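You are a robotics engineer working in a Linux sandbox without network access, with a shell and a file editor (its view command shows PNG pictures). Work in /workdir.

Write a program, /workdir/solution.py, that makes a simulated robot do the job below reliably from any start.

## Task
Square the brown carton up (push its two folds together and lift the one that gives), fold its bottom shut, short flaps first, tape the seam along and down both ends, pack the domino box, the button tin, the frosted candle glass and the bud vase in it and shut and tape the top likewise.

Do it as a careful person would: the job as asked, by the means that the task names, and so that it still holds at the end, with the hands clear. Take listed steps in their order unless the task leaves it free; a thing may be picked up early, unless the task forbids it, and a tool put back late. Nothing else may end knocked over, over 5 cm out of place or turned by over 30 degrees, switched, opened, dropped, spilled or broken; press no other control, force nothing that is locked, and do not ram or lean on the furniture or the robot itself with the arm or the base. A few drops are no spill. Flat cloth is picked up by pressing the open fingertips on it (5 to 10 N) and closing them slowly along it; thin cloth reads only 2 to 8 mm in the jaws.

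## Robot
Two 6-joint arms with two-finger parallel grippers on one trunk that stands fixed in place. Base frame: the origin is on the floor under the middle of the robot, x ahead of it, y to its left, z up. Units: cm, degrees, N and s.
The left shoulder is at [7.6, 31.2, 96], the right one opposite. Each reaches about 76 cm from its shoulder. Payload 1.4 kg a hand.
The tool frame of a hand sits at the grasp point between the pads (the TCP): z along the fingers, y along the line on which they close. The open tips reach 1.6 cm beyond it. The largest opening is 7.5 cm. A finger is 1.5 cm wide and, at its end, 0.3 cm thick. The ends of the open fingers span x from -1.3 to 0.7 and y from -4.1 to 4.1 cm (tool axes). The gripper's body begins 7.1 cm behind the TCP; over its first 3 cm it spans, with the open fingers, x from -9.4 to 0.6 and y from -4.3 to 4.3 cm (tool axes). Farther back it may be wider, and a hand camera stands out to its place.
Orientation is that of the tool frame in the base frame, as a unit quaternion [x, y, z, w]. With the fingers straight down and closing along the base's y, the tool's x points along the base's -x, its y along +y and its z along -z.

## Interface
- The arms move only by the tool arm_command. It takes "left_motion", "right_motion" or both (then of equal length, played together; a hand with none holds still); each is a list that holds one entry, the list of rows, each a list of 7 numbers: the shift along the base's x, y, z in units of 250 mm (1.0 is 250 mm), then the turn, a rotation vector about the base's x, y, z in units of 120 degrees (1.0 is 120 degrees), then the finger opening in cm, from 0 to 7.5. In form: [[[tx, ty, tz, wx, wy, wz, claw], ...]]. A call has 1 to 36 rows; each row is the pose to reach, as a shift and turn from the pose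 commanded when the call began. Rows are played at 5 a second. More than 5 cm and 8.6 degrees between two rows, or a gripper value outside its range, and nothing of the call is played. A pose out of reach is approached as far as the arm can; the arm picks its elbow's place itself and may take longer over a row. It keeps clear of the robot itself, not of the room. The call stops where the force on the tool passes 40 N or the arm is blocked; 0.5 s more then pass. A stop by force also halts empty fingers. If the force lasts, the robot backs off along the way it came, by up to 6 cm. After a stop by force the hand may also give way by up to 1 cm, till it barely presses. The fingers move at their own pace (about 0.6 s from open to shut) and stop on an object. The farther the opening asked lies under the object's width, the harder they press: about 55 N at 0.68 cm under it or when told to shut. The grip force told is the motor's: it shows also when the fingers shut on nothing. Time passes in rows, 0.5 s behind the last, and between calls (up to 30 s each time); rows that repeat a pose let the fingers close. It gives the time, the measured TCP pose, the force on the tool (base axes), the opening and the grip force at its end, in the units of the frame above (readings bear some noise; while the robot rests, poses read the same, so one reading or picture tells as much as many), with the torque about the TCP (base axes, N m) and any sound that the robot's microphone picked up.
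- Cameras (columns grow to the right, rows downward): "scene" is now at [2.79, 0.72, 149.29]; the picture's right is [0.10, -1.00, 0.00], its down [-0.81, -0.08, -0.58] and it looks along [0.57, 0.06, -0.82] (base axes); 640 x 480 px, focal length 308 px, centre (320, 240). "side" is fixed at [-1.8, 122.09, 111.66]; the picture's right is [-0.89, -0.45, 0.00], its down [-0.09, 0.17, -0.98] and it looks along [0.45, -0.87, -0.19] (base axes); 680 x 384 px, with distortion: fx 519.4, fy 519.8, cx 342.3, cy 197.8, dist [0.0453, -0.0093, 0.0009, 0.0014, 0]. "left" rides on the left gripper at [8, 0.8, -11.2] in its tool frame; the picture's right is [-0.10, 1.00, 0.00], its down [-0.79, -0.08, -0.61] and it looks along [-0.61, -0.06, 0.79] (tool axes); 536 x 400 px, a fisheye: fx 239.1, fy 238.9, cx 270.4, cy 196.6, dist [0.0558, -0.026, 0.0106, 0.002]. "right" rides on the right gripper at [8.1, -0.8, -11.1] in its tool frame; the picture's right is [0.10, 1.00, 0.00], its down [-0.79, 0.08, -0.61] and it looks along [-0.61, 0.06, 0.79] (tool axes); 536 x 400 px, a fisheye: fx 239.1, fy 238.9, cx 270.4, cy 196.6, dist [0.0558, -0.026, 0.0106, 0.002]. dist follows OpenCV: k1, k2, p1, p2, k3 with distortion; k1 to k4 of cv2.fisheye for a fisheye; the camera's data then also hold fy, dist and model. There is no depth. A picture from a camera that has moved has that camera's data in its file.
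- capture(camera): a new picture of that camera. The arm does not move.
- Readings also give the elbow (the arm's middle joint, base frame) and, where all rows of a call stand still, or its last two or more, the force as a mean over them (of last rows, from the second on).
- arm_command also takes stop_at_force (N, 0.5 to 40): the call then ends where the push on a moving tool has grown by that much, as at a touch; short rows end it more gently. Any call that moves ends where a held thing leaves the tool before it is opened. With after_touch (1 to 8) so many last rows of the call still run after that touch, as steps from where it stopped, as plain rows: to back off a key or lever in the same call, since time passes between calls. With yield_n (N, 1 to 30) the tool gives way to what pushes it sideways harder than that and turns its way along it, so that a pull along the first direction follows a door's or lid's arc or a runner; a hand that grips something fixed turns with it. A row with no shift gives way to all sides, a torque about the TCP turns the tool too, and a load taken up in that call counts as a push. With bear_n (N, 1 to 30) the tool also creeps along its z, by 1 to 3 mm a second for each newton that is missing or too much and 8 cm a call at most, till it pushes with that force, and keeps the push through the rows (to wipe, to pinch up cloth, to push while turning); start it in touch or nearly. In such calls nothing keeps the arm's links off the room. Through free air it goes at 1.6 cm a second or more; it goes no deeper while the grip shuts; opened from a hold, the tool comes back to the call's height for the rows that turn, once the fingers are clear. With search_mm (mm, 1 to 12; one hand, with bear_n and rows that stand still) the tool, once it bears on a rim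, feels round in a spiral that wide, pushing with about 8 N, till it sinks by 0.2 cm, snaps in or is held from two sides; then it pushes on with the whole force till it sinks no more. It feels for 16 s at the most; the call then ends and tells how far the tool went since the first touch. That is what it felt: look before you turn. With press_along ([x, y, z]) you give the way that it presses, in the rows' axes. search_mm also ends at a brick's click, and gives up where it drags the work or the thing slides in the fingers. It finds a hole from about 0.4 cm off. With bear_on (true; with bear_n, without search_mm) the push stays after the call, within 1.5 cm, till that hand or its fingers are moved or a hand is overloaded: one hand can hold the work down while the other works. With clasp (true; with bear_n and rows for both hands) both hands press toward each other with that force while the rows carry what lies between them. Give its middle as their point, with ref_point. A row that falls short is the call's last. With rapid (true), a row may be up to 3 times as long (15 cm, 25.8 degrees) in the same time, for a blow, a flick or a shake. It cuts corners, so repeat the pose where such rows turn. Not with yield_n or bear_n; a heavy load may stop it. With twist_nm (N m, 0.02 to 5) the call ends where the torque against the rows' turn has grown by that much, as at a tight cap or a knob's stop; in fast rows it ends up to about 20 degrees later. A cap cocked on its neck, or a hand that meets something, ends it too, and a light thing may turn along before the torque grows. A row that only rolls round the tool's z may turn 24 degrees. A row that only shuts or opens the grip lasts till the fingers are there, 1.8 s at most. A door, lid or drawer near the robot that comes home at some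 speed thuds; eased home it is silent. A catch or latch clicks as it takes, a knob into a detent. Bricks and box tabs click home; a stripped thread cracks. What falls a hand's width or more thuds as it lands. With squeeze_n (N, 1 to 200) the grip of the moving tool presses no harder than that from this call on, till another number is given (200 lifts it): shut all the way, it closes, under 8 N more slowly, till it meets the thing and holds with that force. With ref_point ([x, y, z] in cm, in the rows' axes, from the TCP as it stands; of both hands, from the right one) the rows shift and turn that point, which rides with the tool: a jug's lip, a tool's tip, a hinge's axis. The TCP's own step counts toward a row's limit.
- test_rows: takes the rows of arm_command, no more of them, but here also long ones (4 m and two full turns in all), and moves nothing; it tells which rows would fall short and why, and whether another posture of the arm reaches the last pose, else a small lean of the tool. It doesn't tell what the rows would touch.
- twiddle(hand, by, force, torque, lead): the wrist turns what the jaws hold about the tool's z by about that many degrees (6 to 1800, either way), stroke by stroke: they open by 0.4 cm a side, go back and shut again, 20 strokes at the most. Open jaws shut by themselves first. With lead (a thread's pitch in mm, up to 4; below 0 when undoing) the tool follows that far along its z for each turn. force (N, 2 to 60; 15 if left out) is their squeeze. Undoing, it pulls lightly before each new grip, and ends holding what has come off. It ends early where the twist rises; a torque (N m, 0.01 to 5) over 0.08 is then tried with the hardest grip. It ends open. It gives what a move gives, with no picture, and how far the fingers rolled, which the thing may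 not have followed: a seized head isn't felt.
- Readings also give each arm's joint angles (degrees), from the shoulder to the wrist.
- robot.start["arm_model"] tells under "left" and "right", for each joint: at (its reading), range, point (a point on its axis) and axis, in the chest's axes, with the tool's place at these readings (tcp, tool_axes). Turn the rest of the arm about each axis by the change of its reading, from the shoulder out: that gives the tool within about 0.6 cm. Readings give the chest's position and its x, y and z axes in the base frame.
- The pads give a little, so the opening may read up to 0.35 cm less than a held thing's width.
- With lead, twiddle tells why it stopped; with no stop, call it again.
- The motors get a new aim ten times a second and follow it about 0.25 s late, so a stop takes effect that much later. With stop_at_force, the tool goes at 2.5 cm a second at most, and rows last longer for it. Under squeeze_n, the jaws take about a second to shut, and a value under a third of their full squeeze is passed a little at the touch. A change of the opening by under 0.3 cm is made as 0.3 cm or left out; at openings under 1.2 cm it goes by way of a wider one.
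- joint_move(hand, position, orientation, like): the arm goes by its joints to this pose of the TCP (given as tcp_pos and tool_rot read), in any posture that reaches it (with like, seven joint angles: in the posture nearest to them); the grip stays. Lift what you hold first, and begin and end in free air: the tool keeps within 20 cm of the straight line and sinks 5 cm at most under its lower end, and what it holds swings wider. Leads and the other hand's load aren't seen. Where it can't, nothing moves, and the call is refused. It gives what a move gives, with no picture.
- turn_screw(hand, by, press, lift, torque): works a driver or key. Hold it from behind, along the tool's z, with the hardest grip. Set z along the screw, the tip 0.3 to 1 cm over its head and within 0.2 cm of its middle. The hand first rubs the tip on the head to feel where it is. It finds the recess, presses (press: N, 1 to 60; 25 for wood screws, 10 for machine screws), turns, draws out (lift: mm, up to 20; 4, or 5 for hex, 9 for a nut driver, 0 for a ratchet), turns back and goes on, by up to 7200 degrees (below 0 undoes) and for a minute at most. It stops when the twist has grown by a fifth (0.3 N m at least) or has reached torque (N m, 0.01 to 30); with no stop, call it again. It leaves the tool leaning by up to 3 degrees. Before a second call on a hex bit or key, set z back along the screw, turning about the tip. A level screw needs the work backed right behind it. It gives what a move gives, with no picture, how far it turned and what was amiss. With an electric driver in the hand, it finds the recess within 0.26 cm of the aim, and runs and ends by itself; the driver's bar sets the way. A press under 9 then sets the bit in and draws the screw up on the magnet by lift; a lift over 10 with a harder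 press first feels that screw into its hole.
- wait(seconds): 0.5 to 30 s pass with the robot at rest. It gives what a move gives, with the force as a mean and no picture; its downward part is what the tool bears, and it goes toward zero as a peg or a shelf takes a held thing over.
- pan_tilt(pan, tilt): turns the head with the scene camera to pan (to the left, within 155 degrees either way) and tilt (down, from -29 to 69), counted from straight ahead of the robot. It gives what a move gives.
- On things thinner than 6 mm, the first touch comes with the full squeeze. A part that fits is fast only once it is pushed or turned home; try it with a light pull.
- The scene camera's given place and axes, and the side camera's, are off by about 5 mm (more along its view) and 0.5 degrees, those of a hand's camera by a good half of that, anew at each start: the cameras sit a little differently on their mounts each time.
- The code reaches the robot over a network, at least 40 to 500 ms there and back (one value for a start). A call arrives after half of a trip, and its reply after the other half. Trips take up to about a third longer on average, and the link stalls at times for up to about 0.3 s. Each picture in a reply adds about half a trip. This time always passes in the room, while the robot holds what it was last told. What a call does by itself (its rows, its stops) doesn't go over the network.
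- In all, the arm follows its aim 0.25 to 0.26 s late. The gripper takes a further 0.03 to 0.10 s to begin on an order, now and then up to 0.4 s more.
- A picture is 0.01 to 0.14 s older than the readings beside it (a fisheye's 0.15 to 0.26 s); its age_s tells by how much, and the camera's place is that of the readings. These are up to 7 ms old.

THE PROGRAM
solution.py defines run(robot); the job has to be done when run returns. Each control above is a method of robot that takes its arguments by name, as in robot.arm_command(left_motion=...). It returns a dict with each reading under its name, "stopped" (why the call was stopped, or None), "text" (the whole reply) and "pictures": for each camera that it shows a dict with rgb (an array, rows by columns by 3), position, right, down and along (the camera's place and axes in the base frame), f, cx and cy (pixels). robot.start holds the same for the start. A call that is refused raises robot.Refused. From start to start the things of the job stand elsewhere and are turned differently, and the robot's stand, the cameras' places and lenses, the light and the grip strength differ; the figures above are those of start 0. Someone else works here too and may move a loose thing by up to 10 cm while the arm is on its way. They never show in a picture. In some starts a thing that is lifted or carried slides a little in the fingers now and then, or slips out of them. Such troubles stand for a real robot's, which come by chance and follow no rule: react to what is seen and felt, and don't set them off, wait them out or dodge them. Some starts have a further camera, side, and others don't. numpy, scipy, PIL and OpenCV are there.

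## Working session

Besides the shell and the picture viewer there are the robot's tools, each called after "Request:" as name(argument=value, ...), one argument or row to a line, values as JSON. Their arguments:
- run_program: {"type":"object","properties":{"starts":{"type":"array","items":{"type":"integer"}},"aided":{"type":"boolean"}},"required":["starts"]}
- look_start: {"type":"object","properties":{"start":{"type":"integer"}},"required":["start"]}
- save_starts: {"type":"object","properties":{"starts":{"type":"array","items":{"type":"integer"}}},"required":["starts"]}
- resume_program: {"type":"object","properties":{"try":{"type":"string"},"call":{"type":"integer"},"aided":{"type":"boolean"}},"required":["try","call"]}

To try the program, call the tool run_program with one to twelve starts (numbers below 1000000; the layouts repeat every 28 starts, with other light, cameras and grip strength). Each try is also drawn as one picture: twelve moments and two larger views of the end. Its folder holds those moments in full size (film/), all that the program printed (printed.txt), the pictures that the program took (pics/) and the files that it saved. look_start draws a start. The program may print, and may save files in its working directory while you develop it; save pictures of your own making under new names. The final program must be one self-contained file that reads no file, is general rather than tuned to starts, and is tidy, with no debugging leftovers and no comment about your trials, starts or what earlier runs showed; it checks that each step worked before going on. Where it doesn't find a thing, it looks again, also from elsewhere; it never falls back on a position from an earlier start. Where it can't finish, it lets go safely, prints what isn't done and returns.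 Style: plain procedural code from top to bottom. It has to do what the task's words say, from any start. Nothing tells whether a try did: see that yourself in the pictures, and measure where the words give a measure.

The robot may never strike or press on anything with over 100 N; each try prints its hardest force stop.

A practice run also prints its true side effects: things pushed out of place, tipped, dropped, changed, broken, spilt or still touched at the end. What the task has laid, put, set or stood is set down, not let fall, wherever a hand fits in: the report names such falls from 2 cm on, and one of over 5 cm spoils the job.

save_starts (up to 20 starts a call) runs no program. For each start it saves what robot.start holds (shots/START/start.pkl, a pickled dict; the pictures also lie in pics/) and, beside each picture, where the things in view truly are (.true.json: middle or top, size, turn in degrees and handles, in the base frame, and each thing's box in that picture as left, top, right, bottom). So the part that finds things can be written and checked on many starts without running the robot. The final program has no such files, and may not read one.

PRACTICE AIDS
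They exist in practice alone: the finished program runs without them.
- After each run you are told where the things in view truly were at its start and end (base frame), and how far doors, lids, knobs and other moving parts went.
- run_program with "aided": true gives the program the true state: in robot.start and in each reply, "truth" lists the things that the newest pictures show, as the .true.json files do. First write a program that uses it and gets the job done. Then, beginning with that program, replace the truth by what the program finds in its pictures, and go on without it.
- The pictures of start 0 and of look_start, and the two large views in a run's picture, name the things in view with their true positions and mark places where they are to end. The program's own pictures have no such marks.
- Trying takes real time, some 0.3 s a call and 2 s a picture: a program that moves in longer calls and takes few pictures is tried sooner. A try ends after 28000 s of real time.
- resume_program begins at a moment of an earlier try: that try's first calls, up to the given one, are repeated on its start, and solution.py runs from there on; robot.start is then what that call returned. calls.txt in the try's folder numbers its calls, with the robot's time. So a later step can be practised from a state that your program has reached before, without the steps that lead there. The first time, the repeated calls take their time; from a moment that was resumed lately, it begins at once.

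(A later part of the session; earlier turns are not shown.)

```bash
cd /workdir && cat src/42_turn.py src/45_tape.py src/50_things.py
```

```text
# ---------------------------------------------------------------- turning the carton over

def on_corner(hand, at, Q, pitch, gap, push):
    """The pose with the outer pad on a long wall, so far from the point at; the other finger is before the end wall."""
    s = SIDE[hand]
    B = Q @ rot(Y, pitch) @ rot(Z, -42 * s)
    R = frame(B[:, 0], -B[:, 2])
    tip = at + s * gap * Q[:, 1]
    p = tip - 1.6 * B[:, 0] - 3.0 * s * B[:, 1]
    return (*loaded(hand, p, R, push * (0.1 * Z - s * Q[:, 1]), R.T @ (tip - p)), 6.0)


def tip_over(mid, A, to):
    """Lifts the near end of the bottom-up carton between both hands, and stands the carton on its far end."""
    Q = A @ rot(Z, -90)
    ahead = Q[:, 0]

    def go(*steps, **how):
        move(**{hand: [on_corner(hand, at, Q, *step) for at, *step in steps] for hand in SIDE}, **how)
    start, end = mid - 7.3 * ahead + 0.5 * Z, vec(*to[:2], TABLE + 18.7)
    move(**{hand: swing(hand, on_corner(hand, start - 3 * ahead + 12 * Z, Q, 45, 11, 0)) for hand in SIDE})
    go((start - 3 * ahead + 3 * Z, 22, 10, 0), speed=12)
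    go((start - 2.5 * ahead + 0.5 * Z, 16, 9.7, 0), speed=6)
    go(*[(start + 0.5 * ahead, 14, gap, push) for gap, push in ((9, 0), (7.9, 0), (7.9, 4))], speed=4); body()
    for f, up in ((0.1, 4), (0.3, 7), (0.5, 8), (0.75, 6), (1, 2.5)):
        go((start + f * (end - start) + up * Z, 14 + 76 * f, 7.9, 4.5), speed=8, turn=25); body()
    go((end - 0.5 * Z, 90, 7.9, 4), speed=4); body()
    go((end, 90, 7.9, 0), (end + Z, 90, 10, 0), (end + 9 * Z, 70, 14, 0), speed=6); body()


def set_upright(root, A, to):
    """Pinches the upper short flap of the carton that stands on its end, and sets the carton on its bottom."""
    p, R = flap_grip(root, A, 8, 35)
    back = p - 7 * R[:, 2]
    move(right=swing('right', (back + 6 * Z, R, 7.5)))
    move(right=[(back + 0.5 * Z, R, 7.5), (p + 0.5 * Z, R, 7.5)], speed=8); body()
    pinch('right', 30); body()
    B, half = rot(Z, -90), rot(Z, (bearing(A[:, 0]) - 90) / 2)
    end = vec(*to[:2], TABLE + 10.05) + 11.17 * B[:, 0]
    steps = ((root + 5 * Z, A, 20), ((root + end) / 2 + 10 * Z, half, 60), (end + 6 * Z, B, 95))
    for step in steps:
        move(right=(*flap_grip(*step, 35), 0), speed=8, turn=30); body()
    move(right=(*flap_grip(end - 0.4 * Z, B, 92, 35), 0), speed=4); body()
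    grip('right', 4)
    move(right=shifted('right', 8 * Z), speed=10); body()


# ---------------------------------------------------------------- the tape gun

# Points in the gun's own axes: toward its nose, toward its roll, and up as it lies on the table.
BUTT = vec(-8.5, -1.72, -0.7)
HANDLE = vec(-5.3, -1.72, -0.7)
ROLLER = vec(14.1, -5.1, 0)
WORKING = rot(Y, -10) @ DOWN @ rot(Z, 180)      # the tool's axes in the working grip
GUN_LEVEL = TABLE + 2.6


def gun_grasp(place, point, axes):
    B = rot(Z, place[1])
    return vec(*place[0][:2], GUN_LEVEL) + B @ point, B @ axes


def gun_at(mid, A, spot, tilt, ahead=0.0, down=0.0):
    """The pose with the roller at a spot (across, along, up) of the carton, pushing along the seam and down."""
    nose, roll = A @ vec(0, -cos(tilt), -sin(tilt)), A @ vec(0, -sin(tilt), cos(tilt))
    B = np.column_stack([nose, roll, np.cross(nose, roll)])
    push = ahead * A[:, 1] - down * Z
    return (*loaded('right', mid + A @ spot + B @ (HANDLE - ROLLER), B @ WORKING, push, WORKING.T @ (ROLLER - HANDLE)), 0)


def roller_now(mid, A):
    p, R = pose('right')
    return A.T @ (p + R @ WORKING.T @ (ROLLER - HANDLE) - mid)


def roller_astray(mid, A, before):
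    """How far across the carton the scene camera sees the taped roller from where the arm's readings put it."""
    pic, (p, R) = picture('scene'), pose('right')
    roller = p + (rounded((1.35, -2.4), (1.35, 2.4)) + ROLLER - HANDLE) @ (R @ WORKING.T).T
    view = zoomed(pic, roller, 4, 200)
    like = likeness(view['tints'], 'orange') - 0.5 * np.maximum(likeness(view['tints'], 'card'), 0)

    def worth(off):
        return like[paint(view, [roller + A @ vec(off[0], 0, off[1])]) > 0].mean() - 0.03 * (abs(off[0] - before) + abs(off[1]))
    off, shows = max((climb(worth, (across, 0), vec(0.8, 0.8)) for across in (-2, 0, 2)), key=lambda found: found[1])
    print('roller', off, shows * 10)
    return off[0] if shows > 0.15 else before


def pressing(mid, A, tip, out, down, width):
    """The left hand's pose on the carton's top, coming from the side out."""
    return tips_at('left', mid + A @ tip, leaning(-A @ out, 47), width, -down * Z)


def tape_missing(mid, A):
    """How many cm of the seam and of the near end show no tape."""
    pic = picture('scene')
    line = [(0, along, 5.6) for along in np.arange(-10.5, 10.6, 0.5)] + [(0, 11.4, up) for up in np.arange(2, 4.6, 0.5)]
    pixels = project(pic, mid + (np.array(line)[:, None] + np.arange(-1.0, 1.1, 0.5)[:, None] * X) @ A.T).astype(np.float32)
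    tape = cv2.remap(likeness(pic['tints'], 'orange').astype(np.float32), pixels[..., 0], pixels[..., 1], cv2.INTER_LINEAR)
    print('tape', ''.join('%d' % np.clip(5 * (v + 1), 0, 9) for v in tape.mean(1)))
    return 0.5 * (tape.mean(1) < 0.3).sum()


def tape(mid, A):
    """Holds the flaps shut and runs the gun up the far end, along the seam and down the near end."""
    trim, aside = np.zeros(3), np.zeros(3)

    def go(along, up, tilt, ahead=0.0, down=0.0, free=(0, 0)):
        spot = vec(0, along, up) + aside
        words = move(right=gun_at(mid, A, spot + trim, tilt, ahead, down), speed=5, turn=20)
        at = roller_now(mid, A)
        trim[:] += np.clip(spot - at, -2, 2) * vec(0.4, *free) * vec(1, 0.6, 0.6)
        roll_log((along, up, tilt, ahead, down), at, trim, words)
        return at

    def hold(along, up, down, width):
        return pressing(mid, A, vec(0, along, up), rot(Z, -24) @ Y, down, width)

    def beside(across, up, down):
        return pressing(mid, A, vec(across, -2, up), X, down, 6)
    move(right=shifted('right', 4 * Z), speed=6)
    move(right=shifted('right', 18 * Z), speed=12)
    move(right=swing('right', gun_at(mid, A, vec(0, -15, 14), 80)), left=swing('left', hold(6, 16, 0, 7.5)), speed=12, turn=30)
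    move(left=[hold(6, 9.5, 0, 7.5), hold(6, 7.5, 10, 7.5), hold(6, 6, 16, 6), hold(6, 6, 18, 5.5)], speed=6); angles()
    go(-10.5, 8.5, 80)
    go(-10.5, 8.0, 80)
    aside[0] = -roller_astray(mid, A, 0.0); true_aside(mid, A); mark('aim')
    go(-15, 7, 82)
    go(-14.5, 0, 84)
    go(-14, -0.5, 84, free=(0, 1))
    at, up = go(-12.6, -0.5, 84, 7), -0.5
    while at[2] < 2.2 and up < 8:
        up += 1
        at = go(-12.6, up, 84, 7)
    while at[2] < 5.8 and up < 12:
        at = go(-12.6, up, 83, 1.5)
        up += 0.8
    for _ in range(4):
        if go(-9.6, 6.9, 80, 0, 0.5, (1, 0))[1] > -9.9:
            break
    go(-9.4, 6.7, 77, 0, 4, (1, 0))
    go(-9.2, 6.7, 75, 0, 8, (1, 0))
    go(-6, 6.7, 73, 0, 9, (1, 0))
    go(-3, 6.7, 72, 0, 9, (1, 0))
    aside[0] = -roller_astray(mid, A, -aside[0]); true_aside(mid, A); mark('half')
    move(left=[hold(7, 6, 0, 5.5), hold(8, 8.5, 0, 5.5)], speed=8); angles()
    move(left=[shifted('left', 12 * A[:, 0], 6), beside(13, 10, 0)])
    move(left=[beside(6, 8, 0), beside(6, 6, 0), beside(6, 6, 22)], speed=6); angles()
    go(3, 6.7, 55, 0, 9, (1, 0))
    go(7, 6.7, 46, 0, 9, (1, 0))
    go(10.4, 6.7, 41, 0, 9, (1, 0))
    snap('scene')
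    for _ in range(5):
        if go(12.8, 6.7, 40, 0, 2, (1, 0))[1] > 12.5:
            break
    for _ in range(5):
        if go(12.8, 3.8, 38, free=(0, 1))[2] < 4.4:
            break
    go(12.6, 3.6, 38, -7, 0, (0, 1))
    for up in (1.5, 0.2, 0.2, 0.2):
        if go(12.6, up, 41, -7, 0, (0, 1))[2] < 0.7:
            break
    for tilt in (46, 51):
        go(12.6, 0.3, tilt, -6)
    trim[:] = 0
    go(16, 2, 50)
    move(right=[gun_at(mid, A, vec(0, 17, 13), 55), gun_at(mid, A, vec(-22, 12, 16), 55)], speed=12)
    move(left=[beside(6, 6, 0), beside(9, 14, 0)], speed=8); angles()


# ---------------------------------------------------------------- the things to pack

def footprint(name):
    """Balls that cover a thing's foot."""
    (middle, axes, half) = block_of(name)
    return np.array([(*(middle + f * (half[0] - half[1] + 0.6) * axes[:, 0])[:2], TABLE, half[1]) for f in (-1, 0, 1)])


def grasp_pose(name, place, hold):
    """The hand's pose for a hold (way round, lean, way beyond the middle, skew, slant) of a thing at a place."""
    (middle, turn), (way, lean, beyond, skew, slant) = place, hold
    along = rot(Z, turn + way) @ X
    p = vec(*middle[:2], TABLE + THINGS[name]['height'] + abs(slant) / 35) + beyond * along
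    return p, rot(along, slant) @ leaning(rot(Z, skew) @ along, lean)


def around(name, later=False):
    """The blocks that stand around a thing: now, or later when its turn to be packed has come."""
    gone = ['carton'] + list(THINGS)[:list(THINGS).index(name)] if later else []
    blocks = [block_of(other) for other in WORLD if other not in gone + [name]] + [side_wall()]
    return blocks + [(vec(*PLACES['packing'], TABLE), np.eye(3), vec(9, 12.5, 18))] * later


def ease(hand, p, R, blocks, width=7.5):
    """How much room, in cm, a pose leaves to the joints' ends and to everything around."""
    joints = min(room(hand, p, R), room(hand, p + 5 * Z, R) + 4) / 4
    if joints < 0.5:
        return joints - 5
    fist = hand_balls(hand, p, R, width)
    balls = np.vstack([fist, arm_balls(hand, p, R)])
    gaps = [gap_to_block(balls, *block) for block in blocks]
    return min(2.5, joints, *gaps, (balls[:, 2] - balls[:, 3]).min() - TABLE + 1, gap_to_trunk(fist))


def best_holds(hand, name, place, holds, blocks):
    """The holds that will do, with their worth, the best first."""
    rated = [(ease(hand, *grasp_pose(name, place, hold), blocks), hold) for hold in holds]
    return sorted(((gap - abs(hold[1] - 35) / 100 - abs(hold[2]) / 20 - abs(hold[3]) / 15 - abs(hold[4]) / 8, hold)
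                   for gap, hold in rated if gap > 1), reverse=True)


def packing_holds(name, later=False):
    thing = THINGS[name]
    turns = itertools.product(range(-90, 91, 10), [0]) if is_round(name) else itertools.product((0, 180), (0, -12, 12))
    holds = [(way, thing['lean'], thing['beyond'], skew, 0) for way, skew in turns]
    return best_holds(thing['hand'], name, WORLD[name], holds, around(name, later))


def any_holds(hand, name, place, blocks):
    end = SIZE[name][0] / 2 - 2
    if is_round(name):
        holds = itertools.product(range(-90, 91, 15), (20, 35, 45, 52, 60), [0], [0], [0])
    else:
        holds = itertools.product((0, 180), (0, 15, 30, 42, 52), (0, -end, end), (0, -12, 12, -22, 22), (0, -14, 14))
    return best_holds(hand, name, place, holds, blocks)


def free_spots(name, zones):
    """Spots on the table that are clear of the zones and of all else, with their distance from the nearest."""
    blocks = zones + around(name)
    spots = []
    for x, y in itertools.product(np.arange(28, 70, 3.0), np.arange(-56, 57, 3.0)):
        ball = vec(x, y, TABLE + 0.5, SIZE[name][0] / 2)[None]
        gap = min(*(gap_to_block(ball, *block) for block in blocks), inside_table(ball[0]) - ball[0, 3] - 2)
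        if gap > 2 and min(np.hypot(x - 6, y - 30), np.hypot(x - 6, y + 30)) < 63:
            spots.append((min(gap, 6), vec(x, y)))
    return spots


def plan_shift(name, zones, handy_only):
    """A hand, a hold and a new place for a thing; if may be, one where it can be taken for packing."""
    thing, plans = THINGS[name], []
    spots, now, later = free_spots(name, zones), around(name), around(name, True)
    for hand in SIDE:
        holds = any_holds(hand, name, WORLD[name], now)
        for (worth, hold), (gap, spot) in itertools.product(holds[:1] + holds[1:9:3], spots):
            outward = bearing(spot - vec(6, 30 * SIDE[thing['hand']]))
            for swivel in (0, -25, 25):
                place = (spot, outward + swivel - hold[0])
                there = ease(hand, *grasp_pose(name, place, (*hold[:3], 0, 0)), now)
                if there > 1.2:
                    handy = ease(thing['hand'], *grasp_pose(name, place, (hold[0], thing['lean'], thing['beyond'], 0, 0)), later)
                    far = np.linalg.norm(spot - WORLD[name][0][:2])
                    use = min(handy, 2) if handy > 1.5 else -np.linalg.norm(spot - vec(6, 30 * SIDE[thing['hand']])) / 3
                    if handy > 1.5 or not handy_only:
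                        plans.append((worth + there + use + gap / 3 - far / 40 - abs(swivel) / 100, hand, hold, place))
    return max(plans, key=lambda plan: plan[0])[1:] if plans else None


def shift(name, zones, handy_only=False):
    """Puts a thing where it is out of the zones and handy. Tells whether there was a way to take hold of it."""
    plan = plan_shift(name, zones, handy_only)
    print('plan', name, plan)
    if plan:
        hand, hold, place = plan
        take(hand, name, *grasp_pose(name, WORLD[name], hold))
        rise(hand, 0)
        set_down(hand, *grasp_pose(name, place, (*hold[:3], 0, 0)))
        WORLD[name] = (place[0], 0 if is_round(name) else place[1])
        rest(hand)
    return bool(plan)


def plan_draw(name):
    """A hand, its axes and a way along which a flat thing can be drawn to where it can be gripped."""
    (middle, turn), blocks, plans = WORLD[name], around(name), []
    top = vec(*middle[:2], TABLE + SIZE[name][2])
    for heading in range(75, 286, 15):
        for far in range(2, 25, 2):
            way = far * rot(Z, heading) @ X
            if min(gap_to_block(footprint(name) + vec(*way, 0), *block) for block in blocks) < 0.9:
                break
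            holds = [any_holds(hand, name, (top + way, turn), blocks)[:1] for hand in SIDE] if far % 4 == 0 else []
            plans += [(worth - far / 8, way) for found in holds for worth, _ in found]
    for _, way in sorted(plans, key=lambda plan: -plan[0]):
        poses = []
        for hand, lean, roll in itertools.product(SIDE, (35, 45, 55), (-90, 0, 90)):
            R = leaning(unit(top - vec(6, 30 * SIDE[hand], top[2])), lean) @ rot(Z, roll)
            poses.append((min(ease(hand, top + f * way - 1.5 * R[:, 2], R, blocks, 0) for f in (0, 0.5, 1)) - lean / 200, hand, R))
        gap, hand, R = max(poses, key=lambda one: one[0])
        if gap > 1:
            return hand, R, way
    return None


def draw_nearer(name):
    """Presses on a flat thing that cannot be gripped where it lies, and slides it over the table."""
    plan = None if is_round(name) else plan_draw(name)
    print('draw', name, plan)
    if plan:
        hand, R, way = plan
        top = vec(*WORLD[name][0][:2], TABLE + SIZE[name][2])

        def on(f, up, down=0.0):
            return tips_at(hand, top + f * way + up * Z, R, 0, down * (0.4 * unit(way) * (f > 0) - Z))
        move(**{hand: swing(hand, hover(hand, *on(0, 0))) + [on(0, 7), on(0, 2)]})
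        move(**{hand: on(0, 0, 4)}, speed=3)
        move(**{hand: [on(0.1, 0, 4), on(1, 0, 4)]}, speed=5)
        move(**{hand: on(1, 1)}, speed=8)
        rise(hand, 0)
        rest(hand)
        WORLD[name] = (top + way, WORLD[name][1])
    return bool(plan)


def free_up(name, zones):
    """For a thing that no hand can grip: moves off its nearest neighbour, or else slides it to a better place."""
    middle = WORLD[name][0][:2]
    if any(any_holds(hand, name, WORLD[name], around(name)) for hand in SIDE):
        return False
    near = (vec(*middle, TABLE) - 3 * X, np.eye(3), vec(14, 14, 5))
    apart = sorted((np.linalg.norm(WORLD[other][0][:2] - middle), other) for other in THINGS if other in WORLD and other != name)
    return any(shift(other, zones + [near]) for far, other in apart if far < 13) or draw_nearer(name)


def put_in(name, mid, A):
    """Sets the thing in the hand down in the carton. The hand goes in and out through the middle of the opening."""
    thing = THINGS[name]
    hand, (across, along) = thing['hand'], thing['place']
    ahead, width = -SIDE[hand] * A[:, 1], opening(hand) + 0.9
    slant = rot(A[:, 1], -np.sign(across) * 12)
    R = slant @ leaning(ahead, thing['lean'])
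    p = vec(*mid[:2], TABLE + 1.15 + thing['height']) + A @ vec(across - np.sign(across) * 0.3, along, 0) + thing['beyond'] * ahead
    entry = p + ahead * (6.2 - (p - mid) @ ahead) - 0.5 * across * A[:, 0]
    top = vec(*entry[:2], TABLE + 19.5 + thing['height'])
    move(**{hand: swing(hand, (top + 2 * Z, R, 0)) + [(top, R, 0)]}, speed=15)
    angles(); tell(name)
    move(**{hand: [(vec(*entry[:2], TABLE + 13 + thing['height']), R, 0), (entry + 6 * Z, R, 0), (p + 4 * Z, R, 0)]}, speed=8)
    angles(); tell(name)
    move(**{hand: (p - 0.7 * Z, R, 0)}, speed=4)
    angles(); tell(name)
    if pose(hand)[0][2] > p[2] + 2:
        raise Trouble(f'the {name} does not go down to the bottom of the carton')
    LOAD[hand] = EMPTY
    del WORLD[name]
    PACKED.append(name)
    grip(hand, width)
    move(**{hand: [(p + 3.5 * slant[:, 2], R, width), (entry + 7 * Z, R, width), (top, R, width)]}, speed=8)
    angles(); tell(name)
```

```bash
cd /workdir && cat src/32_vision.py; cat dryjob.py
```

```text
# ---------------------------------------------------------------- seeing

# Redness and blueness against the table's green, the least and the most brightness, and the spread of the hue.
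COLOURS = {
    'card': (0.415, -0.12, -2.0, 1.2, 0.05), 'red': (1.1, 0.0, -1.5, 1.0, 0.15), 'blue': (-0.1, 0.55, -1.5, 0.8, 0.2),
    'orange': (0.65, -0.52, -1.2, 0.8, 0.13), 'grey': (0.19, 0.17, -0.45, 1.0, 0.04), 'beige': (0.21, 0.07, -0.2, 0.7, 0.04),
    'white': (0.24, 0.12, 0.55, 2.0, 0.08),
}
GREEN = {}      # the table's colour in each camera
OFFSET = np.zeros(3)    # what is to be added to places seen by the scene camera to get the arms' places


def project(pic, points):
    """The pixels at which a picture shows these points."""
    x, y, z = np.moveaxis((points - pic['position']) @ pic['axes'], -1, 0)
    if pic.get('model') == 'fisheye':
        r = np.hypot(x, y) + 1e-9
        a = np.minimum(np.arctan2(r, z), 1.6)
        scale = a * np.polyval([*pic['dist'][3::-1], 1], a * a) / r
    else:
        scale = 1 / np.maximum(z, 1e-3)
    return np.stack([pic['cx'] + pic['f'] * x * scale, pic['cy'] + pic['f'] * y * scale], -1)


def read_picture(camera, pic):
    """Adds to a picture each pixel's redness, blueness and brightness against the table's."""
    logs = np.log(cv2.GaussianBlur(pic['rgb'].astype(np.float32), (0, 0), 0.7) + 4)
    red, green, blue = np.moveaxis(logs, -1, 0)
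    table = (red - green < -0.08) & (np.abs(blue - green + 0.15) < 0.2) & (green > 3.5)
    if table.sum() > 4000 or camera not in GREEN:
        GREEN[camera] = np.median(logs[table], axis=0) if table.any() else np.log(vec(76, 92, 79))
    red, green, blue = np.moveaxis(logs - GREEN[camera].astype(np.float32), -1, 0)
    return dict(pic, tints=np.dstack([red - green, blue - green, (red + green + blue) / 3, np.ones_like(red)]),
                cx=pic['cx'] - 0.5, cy=pic['cy'] - 0.5,
                axes=np.column_stack([pic['right'], pic['down'], pic['along']]),
                position=vec(*pic['position']) + OFFSET * (camera == 'scene'))


def picture(camera):
    return read_picture(camera, call('capture', camera=camera)['pictures'][camera])


def likeness(tints, colour):
    """For each pixel: 1 where it has the colour, -1 where it shows the table, 0 where it shows something else."""
    u, v, dim, bright, spread = COLOURS[colour]
    redness, blueness, light, free = np.moveaxis(tints, -1, 0)
    part = (redness * u + blueness * v) / (u * u + v * v)
    astray = np.hypot(redness - np.clip(part, -0.3, 1.35) * u, blueness - np.clip(part, -0.3, 1.35) * v)
    fits = np.clip(2 - astray / np.maximum(spread * part, 0.06), 0, 1) * np.where(part < 0.5, light < 0.4, (light > dim) & (light < bright))
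    return np.clip(4 * part - 2, -1, 1) * fits * free


def from_above(pic, image, level, step=1.0):
    """The image laid on a level over the table, with the place of each of its cells."""
    places = np.stack([*np.mgrid[14:100:step, -78:64:step], np.full(np.mgrid[14:100:step, -78:64:step][0].shape, level)], -1)
    pixels = project(pic, places).astype(np.float32)
    return cv2.remap(image.astype(np.float32), pixels[..., 0], pixels[..., 1], cv2.INTER_LINEAR), places


def zoomed(pic, points, margin, size):
    """The part of a picture that shows these points and a margin around them, enlarged to a given size."""
    pixels = project(pic, np.vstack([points + margin * way for way in (X, -X, Y, -Y)]))
    low, high = np.maximum(pixels.min(0), -50), np.minimum(pixels.max(0), 700)
    scale = size / max((high - low).max(), 10)
    shape = np.maximum((high - low) * scale, 4).astype(int)
    tints = cv2.warpAffine(pic['tints'], np.column_stack([np.eye(2), -low]) * scale, tuple(shape.tolist()))
    return dict(pic, tints=tints, f=pic['f'] * scale, cx=(pic['cx'] - low[0]) * scale, cy=(pic['cy'] - low[1]) * scale)


def paint(pic, parts):
    """An image that holds in each pixel the number of the last of these convex parts that covers it."""
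    labels = np.zeros(pic['tints'].shape[:2], np.uint8)
    for number, points in enumerate(parts, 1):
        hull = cv2.convexHull(np.clip(project(pic, points) * 16, -1e6, 1e6).astype(np.int32))
        cv2.fillConvexPoly(labels, hull, number, shift=4)
    return labels


def climb(worth, start, steps, rounds=4):
    """Changes numbers by ever smaller steps for as long as their worth grows."""
    best, value = np.array(start, float), worth(start)
    for level in range(rounds):
        for _ in range(8):
            before = value
            for change in np.diag(steps)[np.nonzero(steps)] / 2 ** level:
                for trial in (best + change, best - change):
                    new = worth(trial)
                    if new > value:
                        best, value = trial, new
                        break
            if value == before:
                break
    return best, value


def brick(size, middle):
    return np.array(list(itertools.product((-0.5, 0.5), repeat=3))) * size + middle


def rounded(*rings, middle=(0, 0)):
    """Points on level rings (radius, height)."""
    return np.array([(middle[0] + r * cos(a), middle[1] + r * sin(a), z) for r, z in rings for a in range(0, 360, 20)])


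def shape_of(name):
    """The coloured convex parts of a thing, as it stands on the table."""
    length, width, height = SIZE[name]
    if name == 'tape gun':
        return [('red', brick((12.6, 2.0, 3.6), (-9.0, -1.75, 2.9))), ('orange', rounded((5.3, 0.6), (5.3, 5.4), middle=(3.5, 0.8))),
                ('red', rounded((3.4, 5.6), middle=(3.5, 0.8)))]
    if name == 'bud vase':
        return [('orange', rounded((1.7, 0), (2.4, 1.5), (2.4, 3.0), (1.3, 5.0))), ('orange', rounded((1.2, 5.0), (1.4, 7.1)))]
    if name == 'frosted candle glass':
        return [('grey', rounded((2.2, 0.6), (2.75, 6.6)))]
    if name == 'leaflet':
        return [('white', brick((0, width, height), (0, 0, height / 2)) @ rot(Y, 30).T)]
    if 'shaker' in name:
        return [('beige', np.vstack([rounded((1.6, 0.3), (2.2, height - 0.4), middle=(end * (length / 2 - 1.7), 0)) for end in (1, -1)]))]
    return [('red' if name == 'domino box' else 'blue', brick(SIZE[name], (0, 0, height / 2)))]


def placed(shape, x, y, turn):
    return [points @ rot(Z, turn).T + vec(x, y, TABLE) for _, points in shape]


def parts_of(name):
    return placed(shape_of(name), *WORLD[name][0][:2], WORLD[name][1]) if name in WORLD else []


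def spill(like, inside):
    """How much of a colour shows just outside an outline."""
    rim = ndimage.binary_dilation(inside, iterations=8) & ~ndimage.binary_dilation(inside, iterations=3)
    return np.maximum(like, 0)[rim].sum() / max(rim.sum(), 1)


def fit_thing(pic, name, place, reach=4.0):
    """Fits a thing's outline near a place. Gives how well it shows there (1 at best), and its place."""
    shape = shape_of(name)
    start = vec(*place[0][:2], place[1])
    view = zoomed(pic, np.vstack(placed(shape, *start)), reach, 150)
    maps = [likeness(view['tints'], colour) for colour, _ in shape]

    def worth(numbers):
        labels = paint(view, placed(shape, *numbers))
        return sum(like[labels == number].sum() for number, like in enumerate(maps, 1))
    steps = vec(1.6, 1.6, 0 if is_round(name) else 12)
    best, value = climb(worth, start, steps, 5)
    inside = paint(view, placed(shape, *best)) > 0
    return value / max(inside.sum(), 200) - spill(np.max(maps, axis=0), inside), (best[:2], best[2])


def find_thing(pic, name):
    """Tries the likeliest spots on the table for a thing. Gives how well it shows at the best one, and its place."""
    colour, points = shape_of(name)[name == 'tape gun']
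    middle = points.mean(0)
    like, places = from_above(pic, likeness(pic['tints'], colour), TABLE + middle[2])
    blur = min(SIZE[name][1] / 3, 8)
    blobs = ndimage.gaussian_filter(np.maximum(like, 0), blur) - ndimage.gaussian_filter(np.maximum(like, 0), 2 * blur)
    peaks = (blobs == ndimage.maximum_filter(blobs, 5)) & (inside_table(np.moveaxis(places, -1, 0)) > -1)
    turns = [0] if is_round(name) or name == 'leaflet' else range(0, 360 if name == 'tape gun' else 180, 45)
    found = [fit_thing(pic, name, WORLD[name])] if name in WORLD else []
    if not found or found[0][0] < 0.65:
        for spot in places[peaks][np.argsort(-blobs[peaks])[:3]]:
            found += [fit_thing(pic, name, (spot - rot(Z, turn) @ middle, turn), reach=6) for turn in turns]
    return max(found, key=lambda one: one[0], default=(0, None))


def claim(pic, parts):
    """Marks the pixels of something that has been found, so that they count for nothing else."""
    pic['tints'][ndimage.binary_dilation(paint(pic, parts) > 0), 3] = 0


def find_edges(pic):
    green, places = from_above(pic, np.hypot(pic['tints'][..., 0], pic['tints'][..., 1]) < 0.1, TABLE, 0.5)
    top = places[ndimage.binary_opening(green > 0.5, iterations=2)]
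    if len(top) < 4000:
        raise Trouble('the table is not to be seen')
    EDGES.update(near=np.percentile(top[:, 0], 0.3), right=np.percentile(top[:, 1], 0.2), left=np.percentile(top[:, 1], 99.8))


def carton_panels(numbers):
    """The corners of the carton's walls and flaps, and its middle, for x, y, turn, shear and four flap angles."""
    x, y, turn, shear, *flaps = numbers
    across, along = 7.67 * vec(cos(shear), sin(shear), 0), 11.17 * Y
    panels = []
    for middle, half, height, angle in zip((across, -across, along, -along), (along, along, across, across), (5.1, 5.1, 4.7, 4.7), flaps):
        out = unit(np.cross(half, Z))
        out *= np.sign(out @ middle)
        middle, narrow = middle + 0.17 * out, half - 0.2 * unit(half)
        low, high = middle - height * Z, middle + height * Z
        rim = high + 7.5 * (cos(angle) * Z - sin(angle) * out)
        foot = low - 7.5 * (out if CARTON['shut'] else Z)
        panels += [(low - half, low + half, high + half, high - half), (high - narrow, high + narrow, rim + narrow, rim - narrow),
                   (low - narrow, low + narrow, foot + narrow, foot - narrow)]
    panels = np.array(panels) @ (rot(Z, turn) @ CARTON['stance']).T
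    mid = vec(x, y, TABLE - panels[..., 2].min())
    return panels + mid, mid


def carton_numbers():
    return vec(*CARTON['mid'][:2], CARTON['turn'], CARTON['shear'], *CARTON['flaps'])


def fit_carton(pic, start):
    """Fits the carton's outline and the edges between its panels.

    Gives how much of the picture that explains, how well it shows (1 at best), and its numbers."""
    view = zoomed(pic, carton_panels(start)[0].reshape(-1, 3), 6, 260)
    card, tape = likeness(view['tints'], 'card'), likeness(view['tints'], 'orange')
    like = np.where(tape > 0, np.maximum(tape, card), card)
    behind = paint(view, parts_of('leaflet')) > 0
    like[behind] -= np.maximum(likeness(view['tints'], 'white'), 0)[behind] + 0.2 * (like[behind] <= 0)
    weight, light = np.maximum(card, 0), np.clip(view['tints'][..., 2], -0.4, 0.7)
    layers = [(like - 8 * weight * light ** 2).ravel(), weight.ravel(), (weight * light).ravel()]

    def labels(numbers):
        panels = carton_panels(numbers)[0]
        middles = panels.mean(1)
        return paint(view, panels[np.argsort(middles[:, 2] - np.linalg.norm(middles - pic['position'], axis=1))])

    def worth(numbers):
        each = labels(numbers).ravel()
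        gain, area, total = (np.bincount(each, layer, 13)[1:] for layer in layers)
        return gain.sum() + 8 * (total ** 2 / (area + 1e-3)).sum() - 3 * np.abs((numbers - start)[3:]).sum()
    locked = abs(CARTON['shear']) > 80 or CARTON['shut'] or max(CARTON['flaps'][2:]) > 70
    best = climb(worth, start, vec(2, 2, 6, 0, 0, 0, 0, 0), 2)[0]
    best, value = climb(worth, best, vec(1, 1, 3, 0 if locked else 6, *[12 * CARTON['stance'][2, 2]] * 4), 5)
    inside = labels(best) > 0
    shows = like[inside].sum() / max(inside.sum(), 200) - 2 * spill(like * ~behind, inside)
    return value * (pic['f'] / view['f']) ** 2, shows, best


def keep_carton(numbers):
    panels, mid = carton_panels(numbers)
    CARTON.update(mid=mid, turn=numbers[2], shear=numbers[3], flaps=list(numbers[4:]))
    corners = (panels.reshape(-1, 3) - mid) @ rot(Z, numbers[2])
    WORLD['carton'] = (mid + rot(Z, numbers[2]) @ (corners.max(0) + corners.min(0)) / 2, numbers[2])
    SIZE['carton'] = tuple(np.ptp(corners, axis=0))
    return mid, rot(Z, numbers[2])


def expect(**changes):
    """Notes what the next step is to make of the carton."""
    GUESSES.append(dict(GUESSES[-1] if GUESSES else CARTON, **changes))


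def see_carton():
    """Looks whether the carton is as it was or as expected, if need be farther around. Gives its middle and its axes."""
    pic, guesses, fits = picture('scene'), GUESSES + [dict(CARTON)], []
    for off in sorted(itertools.product((0, -7, 7), (0, -7, 7), (0, -25, 25)), key=np.count_nonzero):
        for guess in guesses:
            CARTON.update(guess)
            fits.append((*fit_carton(pic, carton_numbers() + vec(*off, 0, 0, 0, 0, 0)), guess))
        _, shows, numbers, guess = max(fits, key=lambda fit: fit[0])
        if shows > 0.85:
            break
    if shows < 0.65:
        CARTON.update(guesses[-1])
        raise Trouble('the carton is not to be made out')
    CARTON.update(guess)
    GUESSES.clear()
    return keep_carton(numbers)


def find_flat(pic):
    """Finds the flat carton. Its bottom flaps are those that leave the short wall on the left in the upper layer."""
    like, places = from_above(pic, likeness(pic['tints'], 'card'), TABLE + 0.7, 0.5)
    patches = ndimage.label(ndimage.binary_opening(like > 0.3, iterations=3) & (inside_table(np.moveaxis(places, -1, 0)) > -2)
                            & (places[..., 0] < EDGES['near'] + 60))[0]
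    if not patches.any():
        return False
    middle, size, turn = cv2.minAreaRect(places[patches == np.bincount(patches.ravel())[1:].argmax() + 1][:, :2].astype(np.float32))
    CARTON.update(stance=LYING, shut=False, shear=-FLAT, flaps=[0, 0, 0, 0])
    _, shows, best = fit_carton(pic, vec(*middle, wrap(turn + 90 * (size[0] > size[1]), 180), -FLAT, 0, 0, 0, 0))
    mid, A = keep_carton(best)
    spots = mid + 0.3 * Z + np.arange(-11, 11.1, 0.5)[:, None, None] * A[:, 0] + np.arange(-6, 6.01, 0.1)[:, None] * A[:, 1]
    pixels = project(pic, spots).astype(np.float32)
    light = cv2.remap(pic['tints'][..., 2], pixels[..., 0], pixels[..., 1], cv2.INTER_LINEAR).mean(0)
    groove = (light[:-14] + light[14:]) / 2 - light[7:-7]
    if groove[:40].max() > groove[-40:].max():
        keep_carton(best + vec(0, 0, wrap(best[2] + 180) - best[2], 0, 0, 0, 0, 0))
    print('flat', shows, groove[:40].max() * 100, groove[-40:].max() * 100)
    if shows < 0.7:
        CARTON.clear()
    return bool(CARTON)


def look():
    """Finds all that stands on the table. Gives the names of the things that show well."""
    pic, shown = picture('scene'), []
    if not PLACES or not EDGES:
        find_edges(pic)
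    for name in ('leaflet', 'carton', 'tape gun', 'domino box', 'button tin', 'bud vase', 'tall shaker', 'short shaker', 'frosted candle glass'):
        if name == 'carton':
            if CARTON or find_flat(pic):
                claim(pic, carton_panels(carton_numbers())[0])
                shown.append(name)
        elif name not in PACKED:
            shows, place = find_thing(pic, name)
            if shows > (0.35 if name == 'leaflet' else 0.45):
                WORLD[name] = (place[0], 0 if is_round(name) else place[1])
                claim(pic, parts_of(name))
                shown.append(name)
    return shown


def look_for(*names):
    """Looks till these things show well, also with the head turned and the hands drawn farther back."""
    for pan, out in ((0, 0), (15, 7), (-15, 7)):
        if out:
            move(**{hand: (vec(30 - out, 42 * SIDE[hand], 108), leaning(X, 10), AIM[hand][2]) for hand in SIDE})
            call('pan_tilt', pan=pan, tilt=55)
        missing = set(names) - set(look())
        if out:
            call('pan_tilt', pan=0, tilt=55)
        if not missing:
            return
    raise Trouble('not found: ' + ', '.join(missing))


def calibrate():
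    """Shows the scene camera both hands' fingertips, to learn how far off it sees things."""
    middle = vec(*PLACES['folding'], TABLE + 13)
    ways = {hand: tips_at(hand, middle + 8 * SIDE[hand] * Y, leaning(-SIDE[hand] * Y, 42), 5) for hand in SIDE}
    move(**{hand: swing(hand, (ways[hand][0] + 9 * Z, *ways[hand][1:])) + [ways[hand]] for hand in SIDE})
    pic, found = picture('scene'), []
    for hand in SIDE:
        p, R = pose(hand)
        edge = ((0.6, 1.6, 0.3), (-0.8, 1.6, 0.3), (-2.3, 0, 0.75), (-7.0, -4.8, 2.0), (0.6, -4.8, 2.0))
        fingers = [p + np.array([(x, side * (opening(hand) / 2 + y), z - 1.1) for x, z, thick in edge for y in (0, thick)]) @ R.T
                   for side in (1, -1)]
        view = zoomed(pic, p + brick((5, 5, 3), (-1, 0, 0.5)) @ R.T, 2, 200)
        redness, blueness, light, _ = np.moveaxis(view['tints'], -1, 0)
        dark = np.clip((blueness - 0.06) * 15, -1, 1) * (light < 0.5)
        off, value = climb(lambda off: dark[paint(view, [finger + vec(*off, 0) for finger in fingers]) > 0].sum(), (0, 0), vec(1, 1), 5)
        print('calibrate', hand, off, value / max((dark > 0).sum(), 1) * 10)
        found.append(off)
    if np.linalg.norm(found[0] - found[1]) < 2.5:
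        OFFSET[:2] -= 0.8 * np.mean(found, axis=0)
    move(**{hand: shifted(hand, 9 * Z) for hand in SIDE})
    rest('left', 'right')
exec(open('/workdir/dry.py').read())
import time
OUT=[]; EDG={}
def dev_begin(r): pass
def call(*a,**k): pass
def look(): pass
def look_for(*a): EDGES.update(EDG)
def calibrate(): pass
def seen_aside(*a): return 0*Z
def grip(hand,w,f=30):
    AIM[hand]=(*AIM[hand][:2],w); return max(w,0.3)
def opening(hand): return AIM[hand][2] or (HANDLING[CUR[0]][0] if CUR[0] else 0.3)
def tape_missing(*a): return 0
def withdraw(): OUT.append('WITHDRAW')
def print(*a):
    if a and isinstance(a[0],str) and a[0].startswith(('Trouble','Not')): OUT.append(' '.join(map(str,a))[:60])
import pickle; LEAF=pickle.load(open('/workdir/leaf.pkl','rb'))
def see_carton():
    CARTON.update(GUESSES[-1] if GUESSES else {}); GUESSES.clear(); st=CARTON['stance']
    z=TABLE+(0.4 if abs(CARTON['shear'])>80 else 7.6 if st is LYING else 11.35 if st is ON_END else 5.2 if CARTON['shut'] else 12.6)
    CARTON['mid']=vec(*CARTON['mid'][:2],z)
    WORLD['carton']=(CARTON['mid'],CARTON['turn']); SIZE['carton']=(25.2,37.4,1.0) if abs(CARTON['shear'])>80 else (15.7,22.7,17.8)
    return CARTON['mid'],rot(Z,CARTON['turn'])
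def picture(c): return None
def fit_carton(pic,start,steps): return (start[3]>-80)*1.0,start
def roller_astray(*a): return 0.0
def tips(h): return AIM[h][0]
CUR=[None]
def wrapf(n):
    f=globals()[n]
    def g(*a,**k):
        OUT.append(n[:2]+':'+CUR[0][:4] if n=='set_down' else 'draw:'+a[0][:4] if n=='draw_nearer' else 'drag')
        return f(*a,**k)
    globals()[n]=g
for n in ('set_down','draw_nearer','drag'): wrapf(n)
_take=take
def take(hand,name,p,R):
    CUR[0]=name; return _take(hand,name,p,R)
_move=move
def move(*a,**k):
    n=len(TRACK); r=_move(*a,**k)
    fs=inspect.stack(0)
    for i in range(n,len(TRACK)):
        t=list(TRACK[i]); t[0]=[f.function for f in fs[1:6]]; t[5]=[fs[1].lineno]; t.append(CUR[0]); TRACK[i]=t
    return r
def audit():
    o={}
    def put(k,v,t):
        k=(k,[f for f in t[0] if f not in('go','squeeze','grip','rise','pinch')][0])
        if v<o.get(k,(99,))[0]: o[k]=(v,t[5][0])
    for t in TRACK[::1]:
        tag,A,dev,W,held,line,cur=t
        B={h:allballs(h,A[h]) for h in SIDE}
        gunwork=any(f in tag for f in('move_gun','seal')) or held
        if held and 'tape' in tag: B['right']=np.vstack([B['right'],gun_balls(*A['right'][:2])])
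        b=np.vstack(list(B.values())); low=b[b[:,2]-b[:,3]<96]
        if dev>17 and 'put_in' not in tag or dev>20: put('dev',-dev,t)
        if min(room(h,*A[h][:2]) for h in SIDE)<1: put('room',min(room(h,*A[h][:2]) for h in SIDE),t)
        if len(low):
          for n,(m,yw) in W.items():
            if n==cur and any(f in tag for f in('take','set_down','put_in','rise','release')) or 'draw_nearer' in tag and n in('button tin','domino box'): continue
            if n=='carton' and (not any(f in tag for f in('pack','seal')) or 'put_in' in tag or 'tape' in tag): continue
            if n=='tape gun':
                if not gunwork: put(n,bgap(low,gun_lying((m,yw))),t)
            elif n=='leaflet': put(n,gap_to_block(low,*block_of(n)),t)
            else: put(n,gap_to_block(low,vec(*m[:2],TABLE+SIZE[n][2]/2),rot(Z,yw),vec(*SIZE[n])/2),t)
        if np.linalg.norm(A['left'][0]-A['right'][0])<45: put('arms',bgap(B['left'],B['right'])+1.2,t)
        put('wall',(b[:,1]-b[:,3]).min()-EDGES['right']+4,t)
        put('trunk',min(gap_to_trunk(hand_balls(h,*A[h])) for h in SIDE)+1.9,t)
    return ['%s/%s@%d %.1f'%(k[0][:9],k[1],l,v) for k,(v,l) in o.items() if v<1.5]
def setup(s):
    T=truth(s); c,yaw=flat_of(s)
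    sh=T.get('tall shaker',{}).get('centre') or list(vec(*T['short shaker']['centre'])+(4,-14,0))
    d,e=round((sh[0]-31.5)/5)*5,round((sh[1]-26)/5)*5
    table(d,e); EDG.update(EDGES); reset(); OUT.clear()
    WORLD['leaflet']=LEAF[s]; PACKED.clear(); PLACES.clear(); TRIED.clear()
    for n in THINGS: WORLD[n]=(vec(*T[n]['centre']),0 if is_round(n) else T[n]['yaw'])
    A=rot(Z,yaw+90)
    CARTON.clear(); CARTON.update(mid=c-7.5*A[:,1],turn=yaw+90,shear=-FLAT,stance=LYING,shut=False,flaps=[0,0,0,0]); see_carton()
    return d,e
if __name__=='__main__':
  for s in map(int,sys.argv[1:]):
    de=setup(s); t=time.time()
    try: run(None); r='ok'
    except Trouble as x: r=str(x)
    _print(s,de,r,'%.0fs'%(time.time()-t),*[o for o in OUT if o!='se:tape'],'|',', '.join(audit()),flush=True)
```

```bash
cd /workdir && cat dry.py ns.py | head -90; time ./py dryjob.py 2 19 7
```

```text
"""kinematic dry run: perfect robot, records gaps"""
import glob,sys,inspect
from tl import truth,flat_of
exec(''.join(open(f).read() for f in sorted(glob.glob('/workdir/src/*.py'))))
np.set_printoptions(suppress=True,linewidth=200,precision=1)
_print=print
def nop(*a,**k): pass
angles=body=tell=mark=roll_log=snap=settle=print=nop
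def true_aside(*a): return 0
TRACK=[]
def loaded(hand,p,R,push,at=None): return p,R
def pose(hand): return AIM[hand][:2]
def opening(hand): return max(AIM[hand][2],0.3)
def move(left=None,right=None,speed=20.,turn=38.,**how):
    tag=[f.function for f in inspect.stack(0)[1:5]]
    line=[f.lineno for f in inspect.stack(0)[1:3]]
    ways={h:w if isinstance(w,list) else [w] for h,w in (('left',left),('right',right)) if w}
    for k in range(max(map(len,ways.values()))):
        start=dict(AIM); goal={h:w[min(k,len(w)-1)] for h,w in ways.items()}
        n=int(max(rows_apart(start[h],goal[h],2.5,8) for h in ways)+.999) or 1
        for f in np.arange(1,n+1)/n:
            dev=0
            for h in ways:
                p,R=between(start[h],goal[h],f); Q=reachable(h,p,R); AIM[h]=(p,Q,goal[h][2])
                dev=max(dev,np.linalg.norm(rotvec(Q@R.T)))
            TRACK.append((tag,dict(AIM),dev,dict(WORLD),LOAD['right'][0]>5,line))
    return ''
def gun_balls(p,R):
    pts=[(4.2+2.3*cos(a),0.9+2.3*sin(a),0,2.9) for a in range(0,360,45)]+[(u,-1.72,-0.7,1.8) for u in (-13.5,-11,-8,-5,-2)]
    pts+=[(14.1,-5.1,w,1.3) for w in (-1.7,0,1.7)]+[(12.9,-2.6,w,0.8) for w in (-1.7,1.7)]+[(10,-3,w,1.5) for w in (-1.7,1.5)]
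    b=np.array(pts); b[:,:3]=p+(b[:,:3]-HANDLE)@(R@WORKING.T).T
    return b
def gun_lying(place):
    return gun_balls(*gun_grasp(place,HANDLE,WORKING))
def allballs(h,P): return np.vstack([hand_balls(h,*P[:2],P[2]),arm_balls(h,*P[:2])])
def bgap(a,b): return float((np.linalg.norm(a[:,None,:3]-b[None,:,:3],axis=2)-a[:,None,3]-b[None,:,3]).min())
def reset():
    TRACK.clear()
    for h in SIDE: AIM[h]=(vec(31,34*SIDE[h],105),leaning(X,20),7.5); LOAD[h]=EMPTY
def table(d,e):
    WORLD.clear()
    WORLD.update({'tall shaker':(vec(31.5+d,26+e),-81),'short shaker':(vec(27.5+d,40+e),-101),'tape gun':(vec(39.9+d,-40.8+e),6)})
    EDGES.update(near=18+d,right=-62+e,left=58+e,foot=63+d)
def rate(gun=False,lim=5,where=False):
    o={}
    def put(k,v,line):
        if k not in o or v<o[k][0]: o[k]=(v,line)
    for tag,A,dev,W,held,line in TRACK:
        B={h:allballs(h,A[h]) for h in SIDE}
        if held and gun: B['right']=np.vstack([B['right'],gun_balls(*A['right'][:2])])
        b=np.vstack(list(B.values()))
        put('-dev',-dev,line); put('room',min(room(h,*A[h][:2]) for h in SIDE)+1.9,line)
        put('shaker',min(gap_to_block(b,*block_of(n)) for n in WORLD if 'shaker' in n),line)
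        k=(b[:,2]<101)&(abs(b[:,1])<30)
        if k.any(): put('leaf',(((EDGES['foot']-b[k,0])*cos(30)+(b[k,2]-74)*sin(30))-b[k,3]).min(),line)
        if not gun: put('gun',bgap(b,gun_lying(W['tape gun'])),line)
        put('arms',bgap(B['left'],B['right']),line)
        put('trunk',min(gap_to_trunk(hand_balls(h,*A[h])) for h in SIDE),line)
    return ' '.join('%s %.1f%s'%(k,v,'@%d'%l[0] if where else '') for k,(v,l) in o.items() if v<(lim if k!='-dev' else -1))
"""offline namespace with the current src"""
import glob,json,pickle
exec(''.join(open(f).read() for f in sorted(glob.glob('/workdir/src/*.py'))))
from tl import rdir,load,pics,bgr,gam,pin,rec,truth,flat_of,mont
np.set_printoptions(suppress=True,linewidth=200,precision=2)
def rpose(r,h): return vec(*r[h+'_tcp_pos']),Rotation.from_quat(r[h+'_tool_rot']).as_matrix()
def gun_balls(p,R):
    pts=[(4.2+2.3*cos(a),0.9+2.3*sin(a),0,2.9) for a in range(0,360,45)]+[(u,-1.72,-0.7,1.8) for u in (-13.5,-11,-8,-5,-2)]
    pts+=[(14.1,-5.1,w,1.3) for w in (-1.7,0,1.7)]+[(12.9,-2.6,w,0.8) for w in (-1.7,1.7)]+[(10,-3,w,1.5) for w in (-1.7,1.5)]
    b=np.array(pts); b[:,:3]=p+(b[:,:3]-HANDLE)@(R@WORKING.T).T
    return b
def balls(h,P): return np.vstack([hand_balls(h,*P[:2],P[2]),arm_balls(h,*P[:2])])
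def bgap(a,b): return float((np.linalg.norm(a[:,None,:3]-b[None,:,:3],axis=2)-a[:,None,3]-b[None,:,3]).min())
2 (15, 0) ok 4s drag se:domi se:butt se:fros | tape gun/square_up@829 1.1, arms/fold_first@961 0.7, arms/crease_down@993 -1.1
19 (15, -10) ok 3s drag se:butt | tape gun/square_up@829 -1.1, arms/fold_first@961 0.2, arms/crease_down@993 -1.1
7 (15, -10) ok 22s se:domi se:fros drag draw:butt se:bud  se:butt se:butt se:butt se:butt se:butt se:butt se:butt se:butt se:butt Not done: packing the button tin, packing the bud vase, pack | tape gun/square_up@829 -1.1, arms/fold_first@961 0.2, arms/crease_down@993 -1.1, carton/take@743 -0.6, carton/shift@722 -0.1
real	0m39.725s
user	0m39.740s
sys	0m0.111s
```

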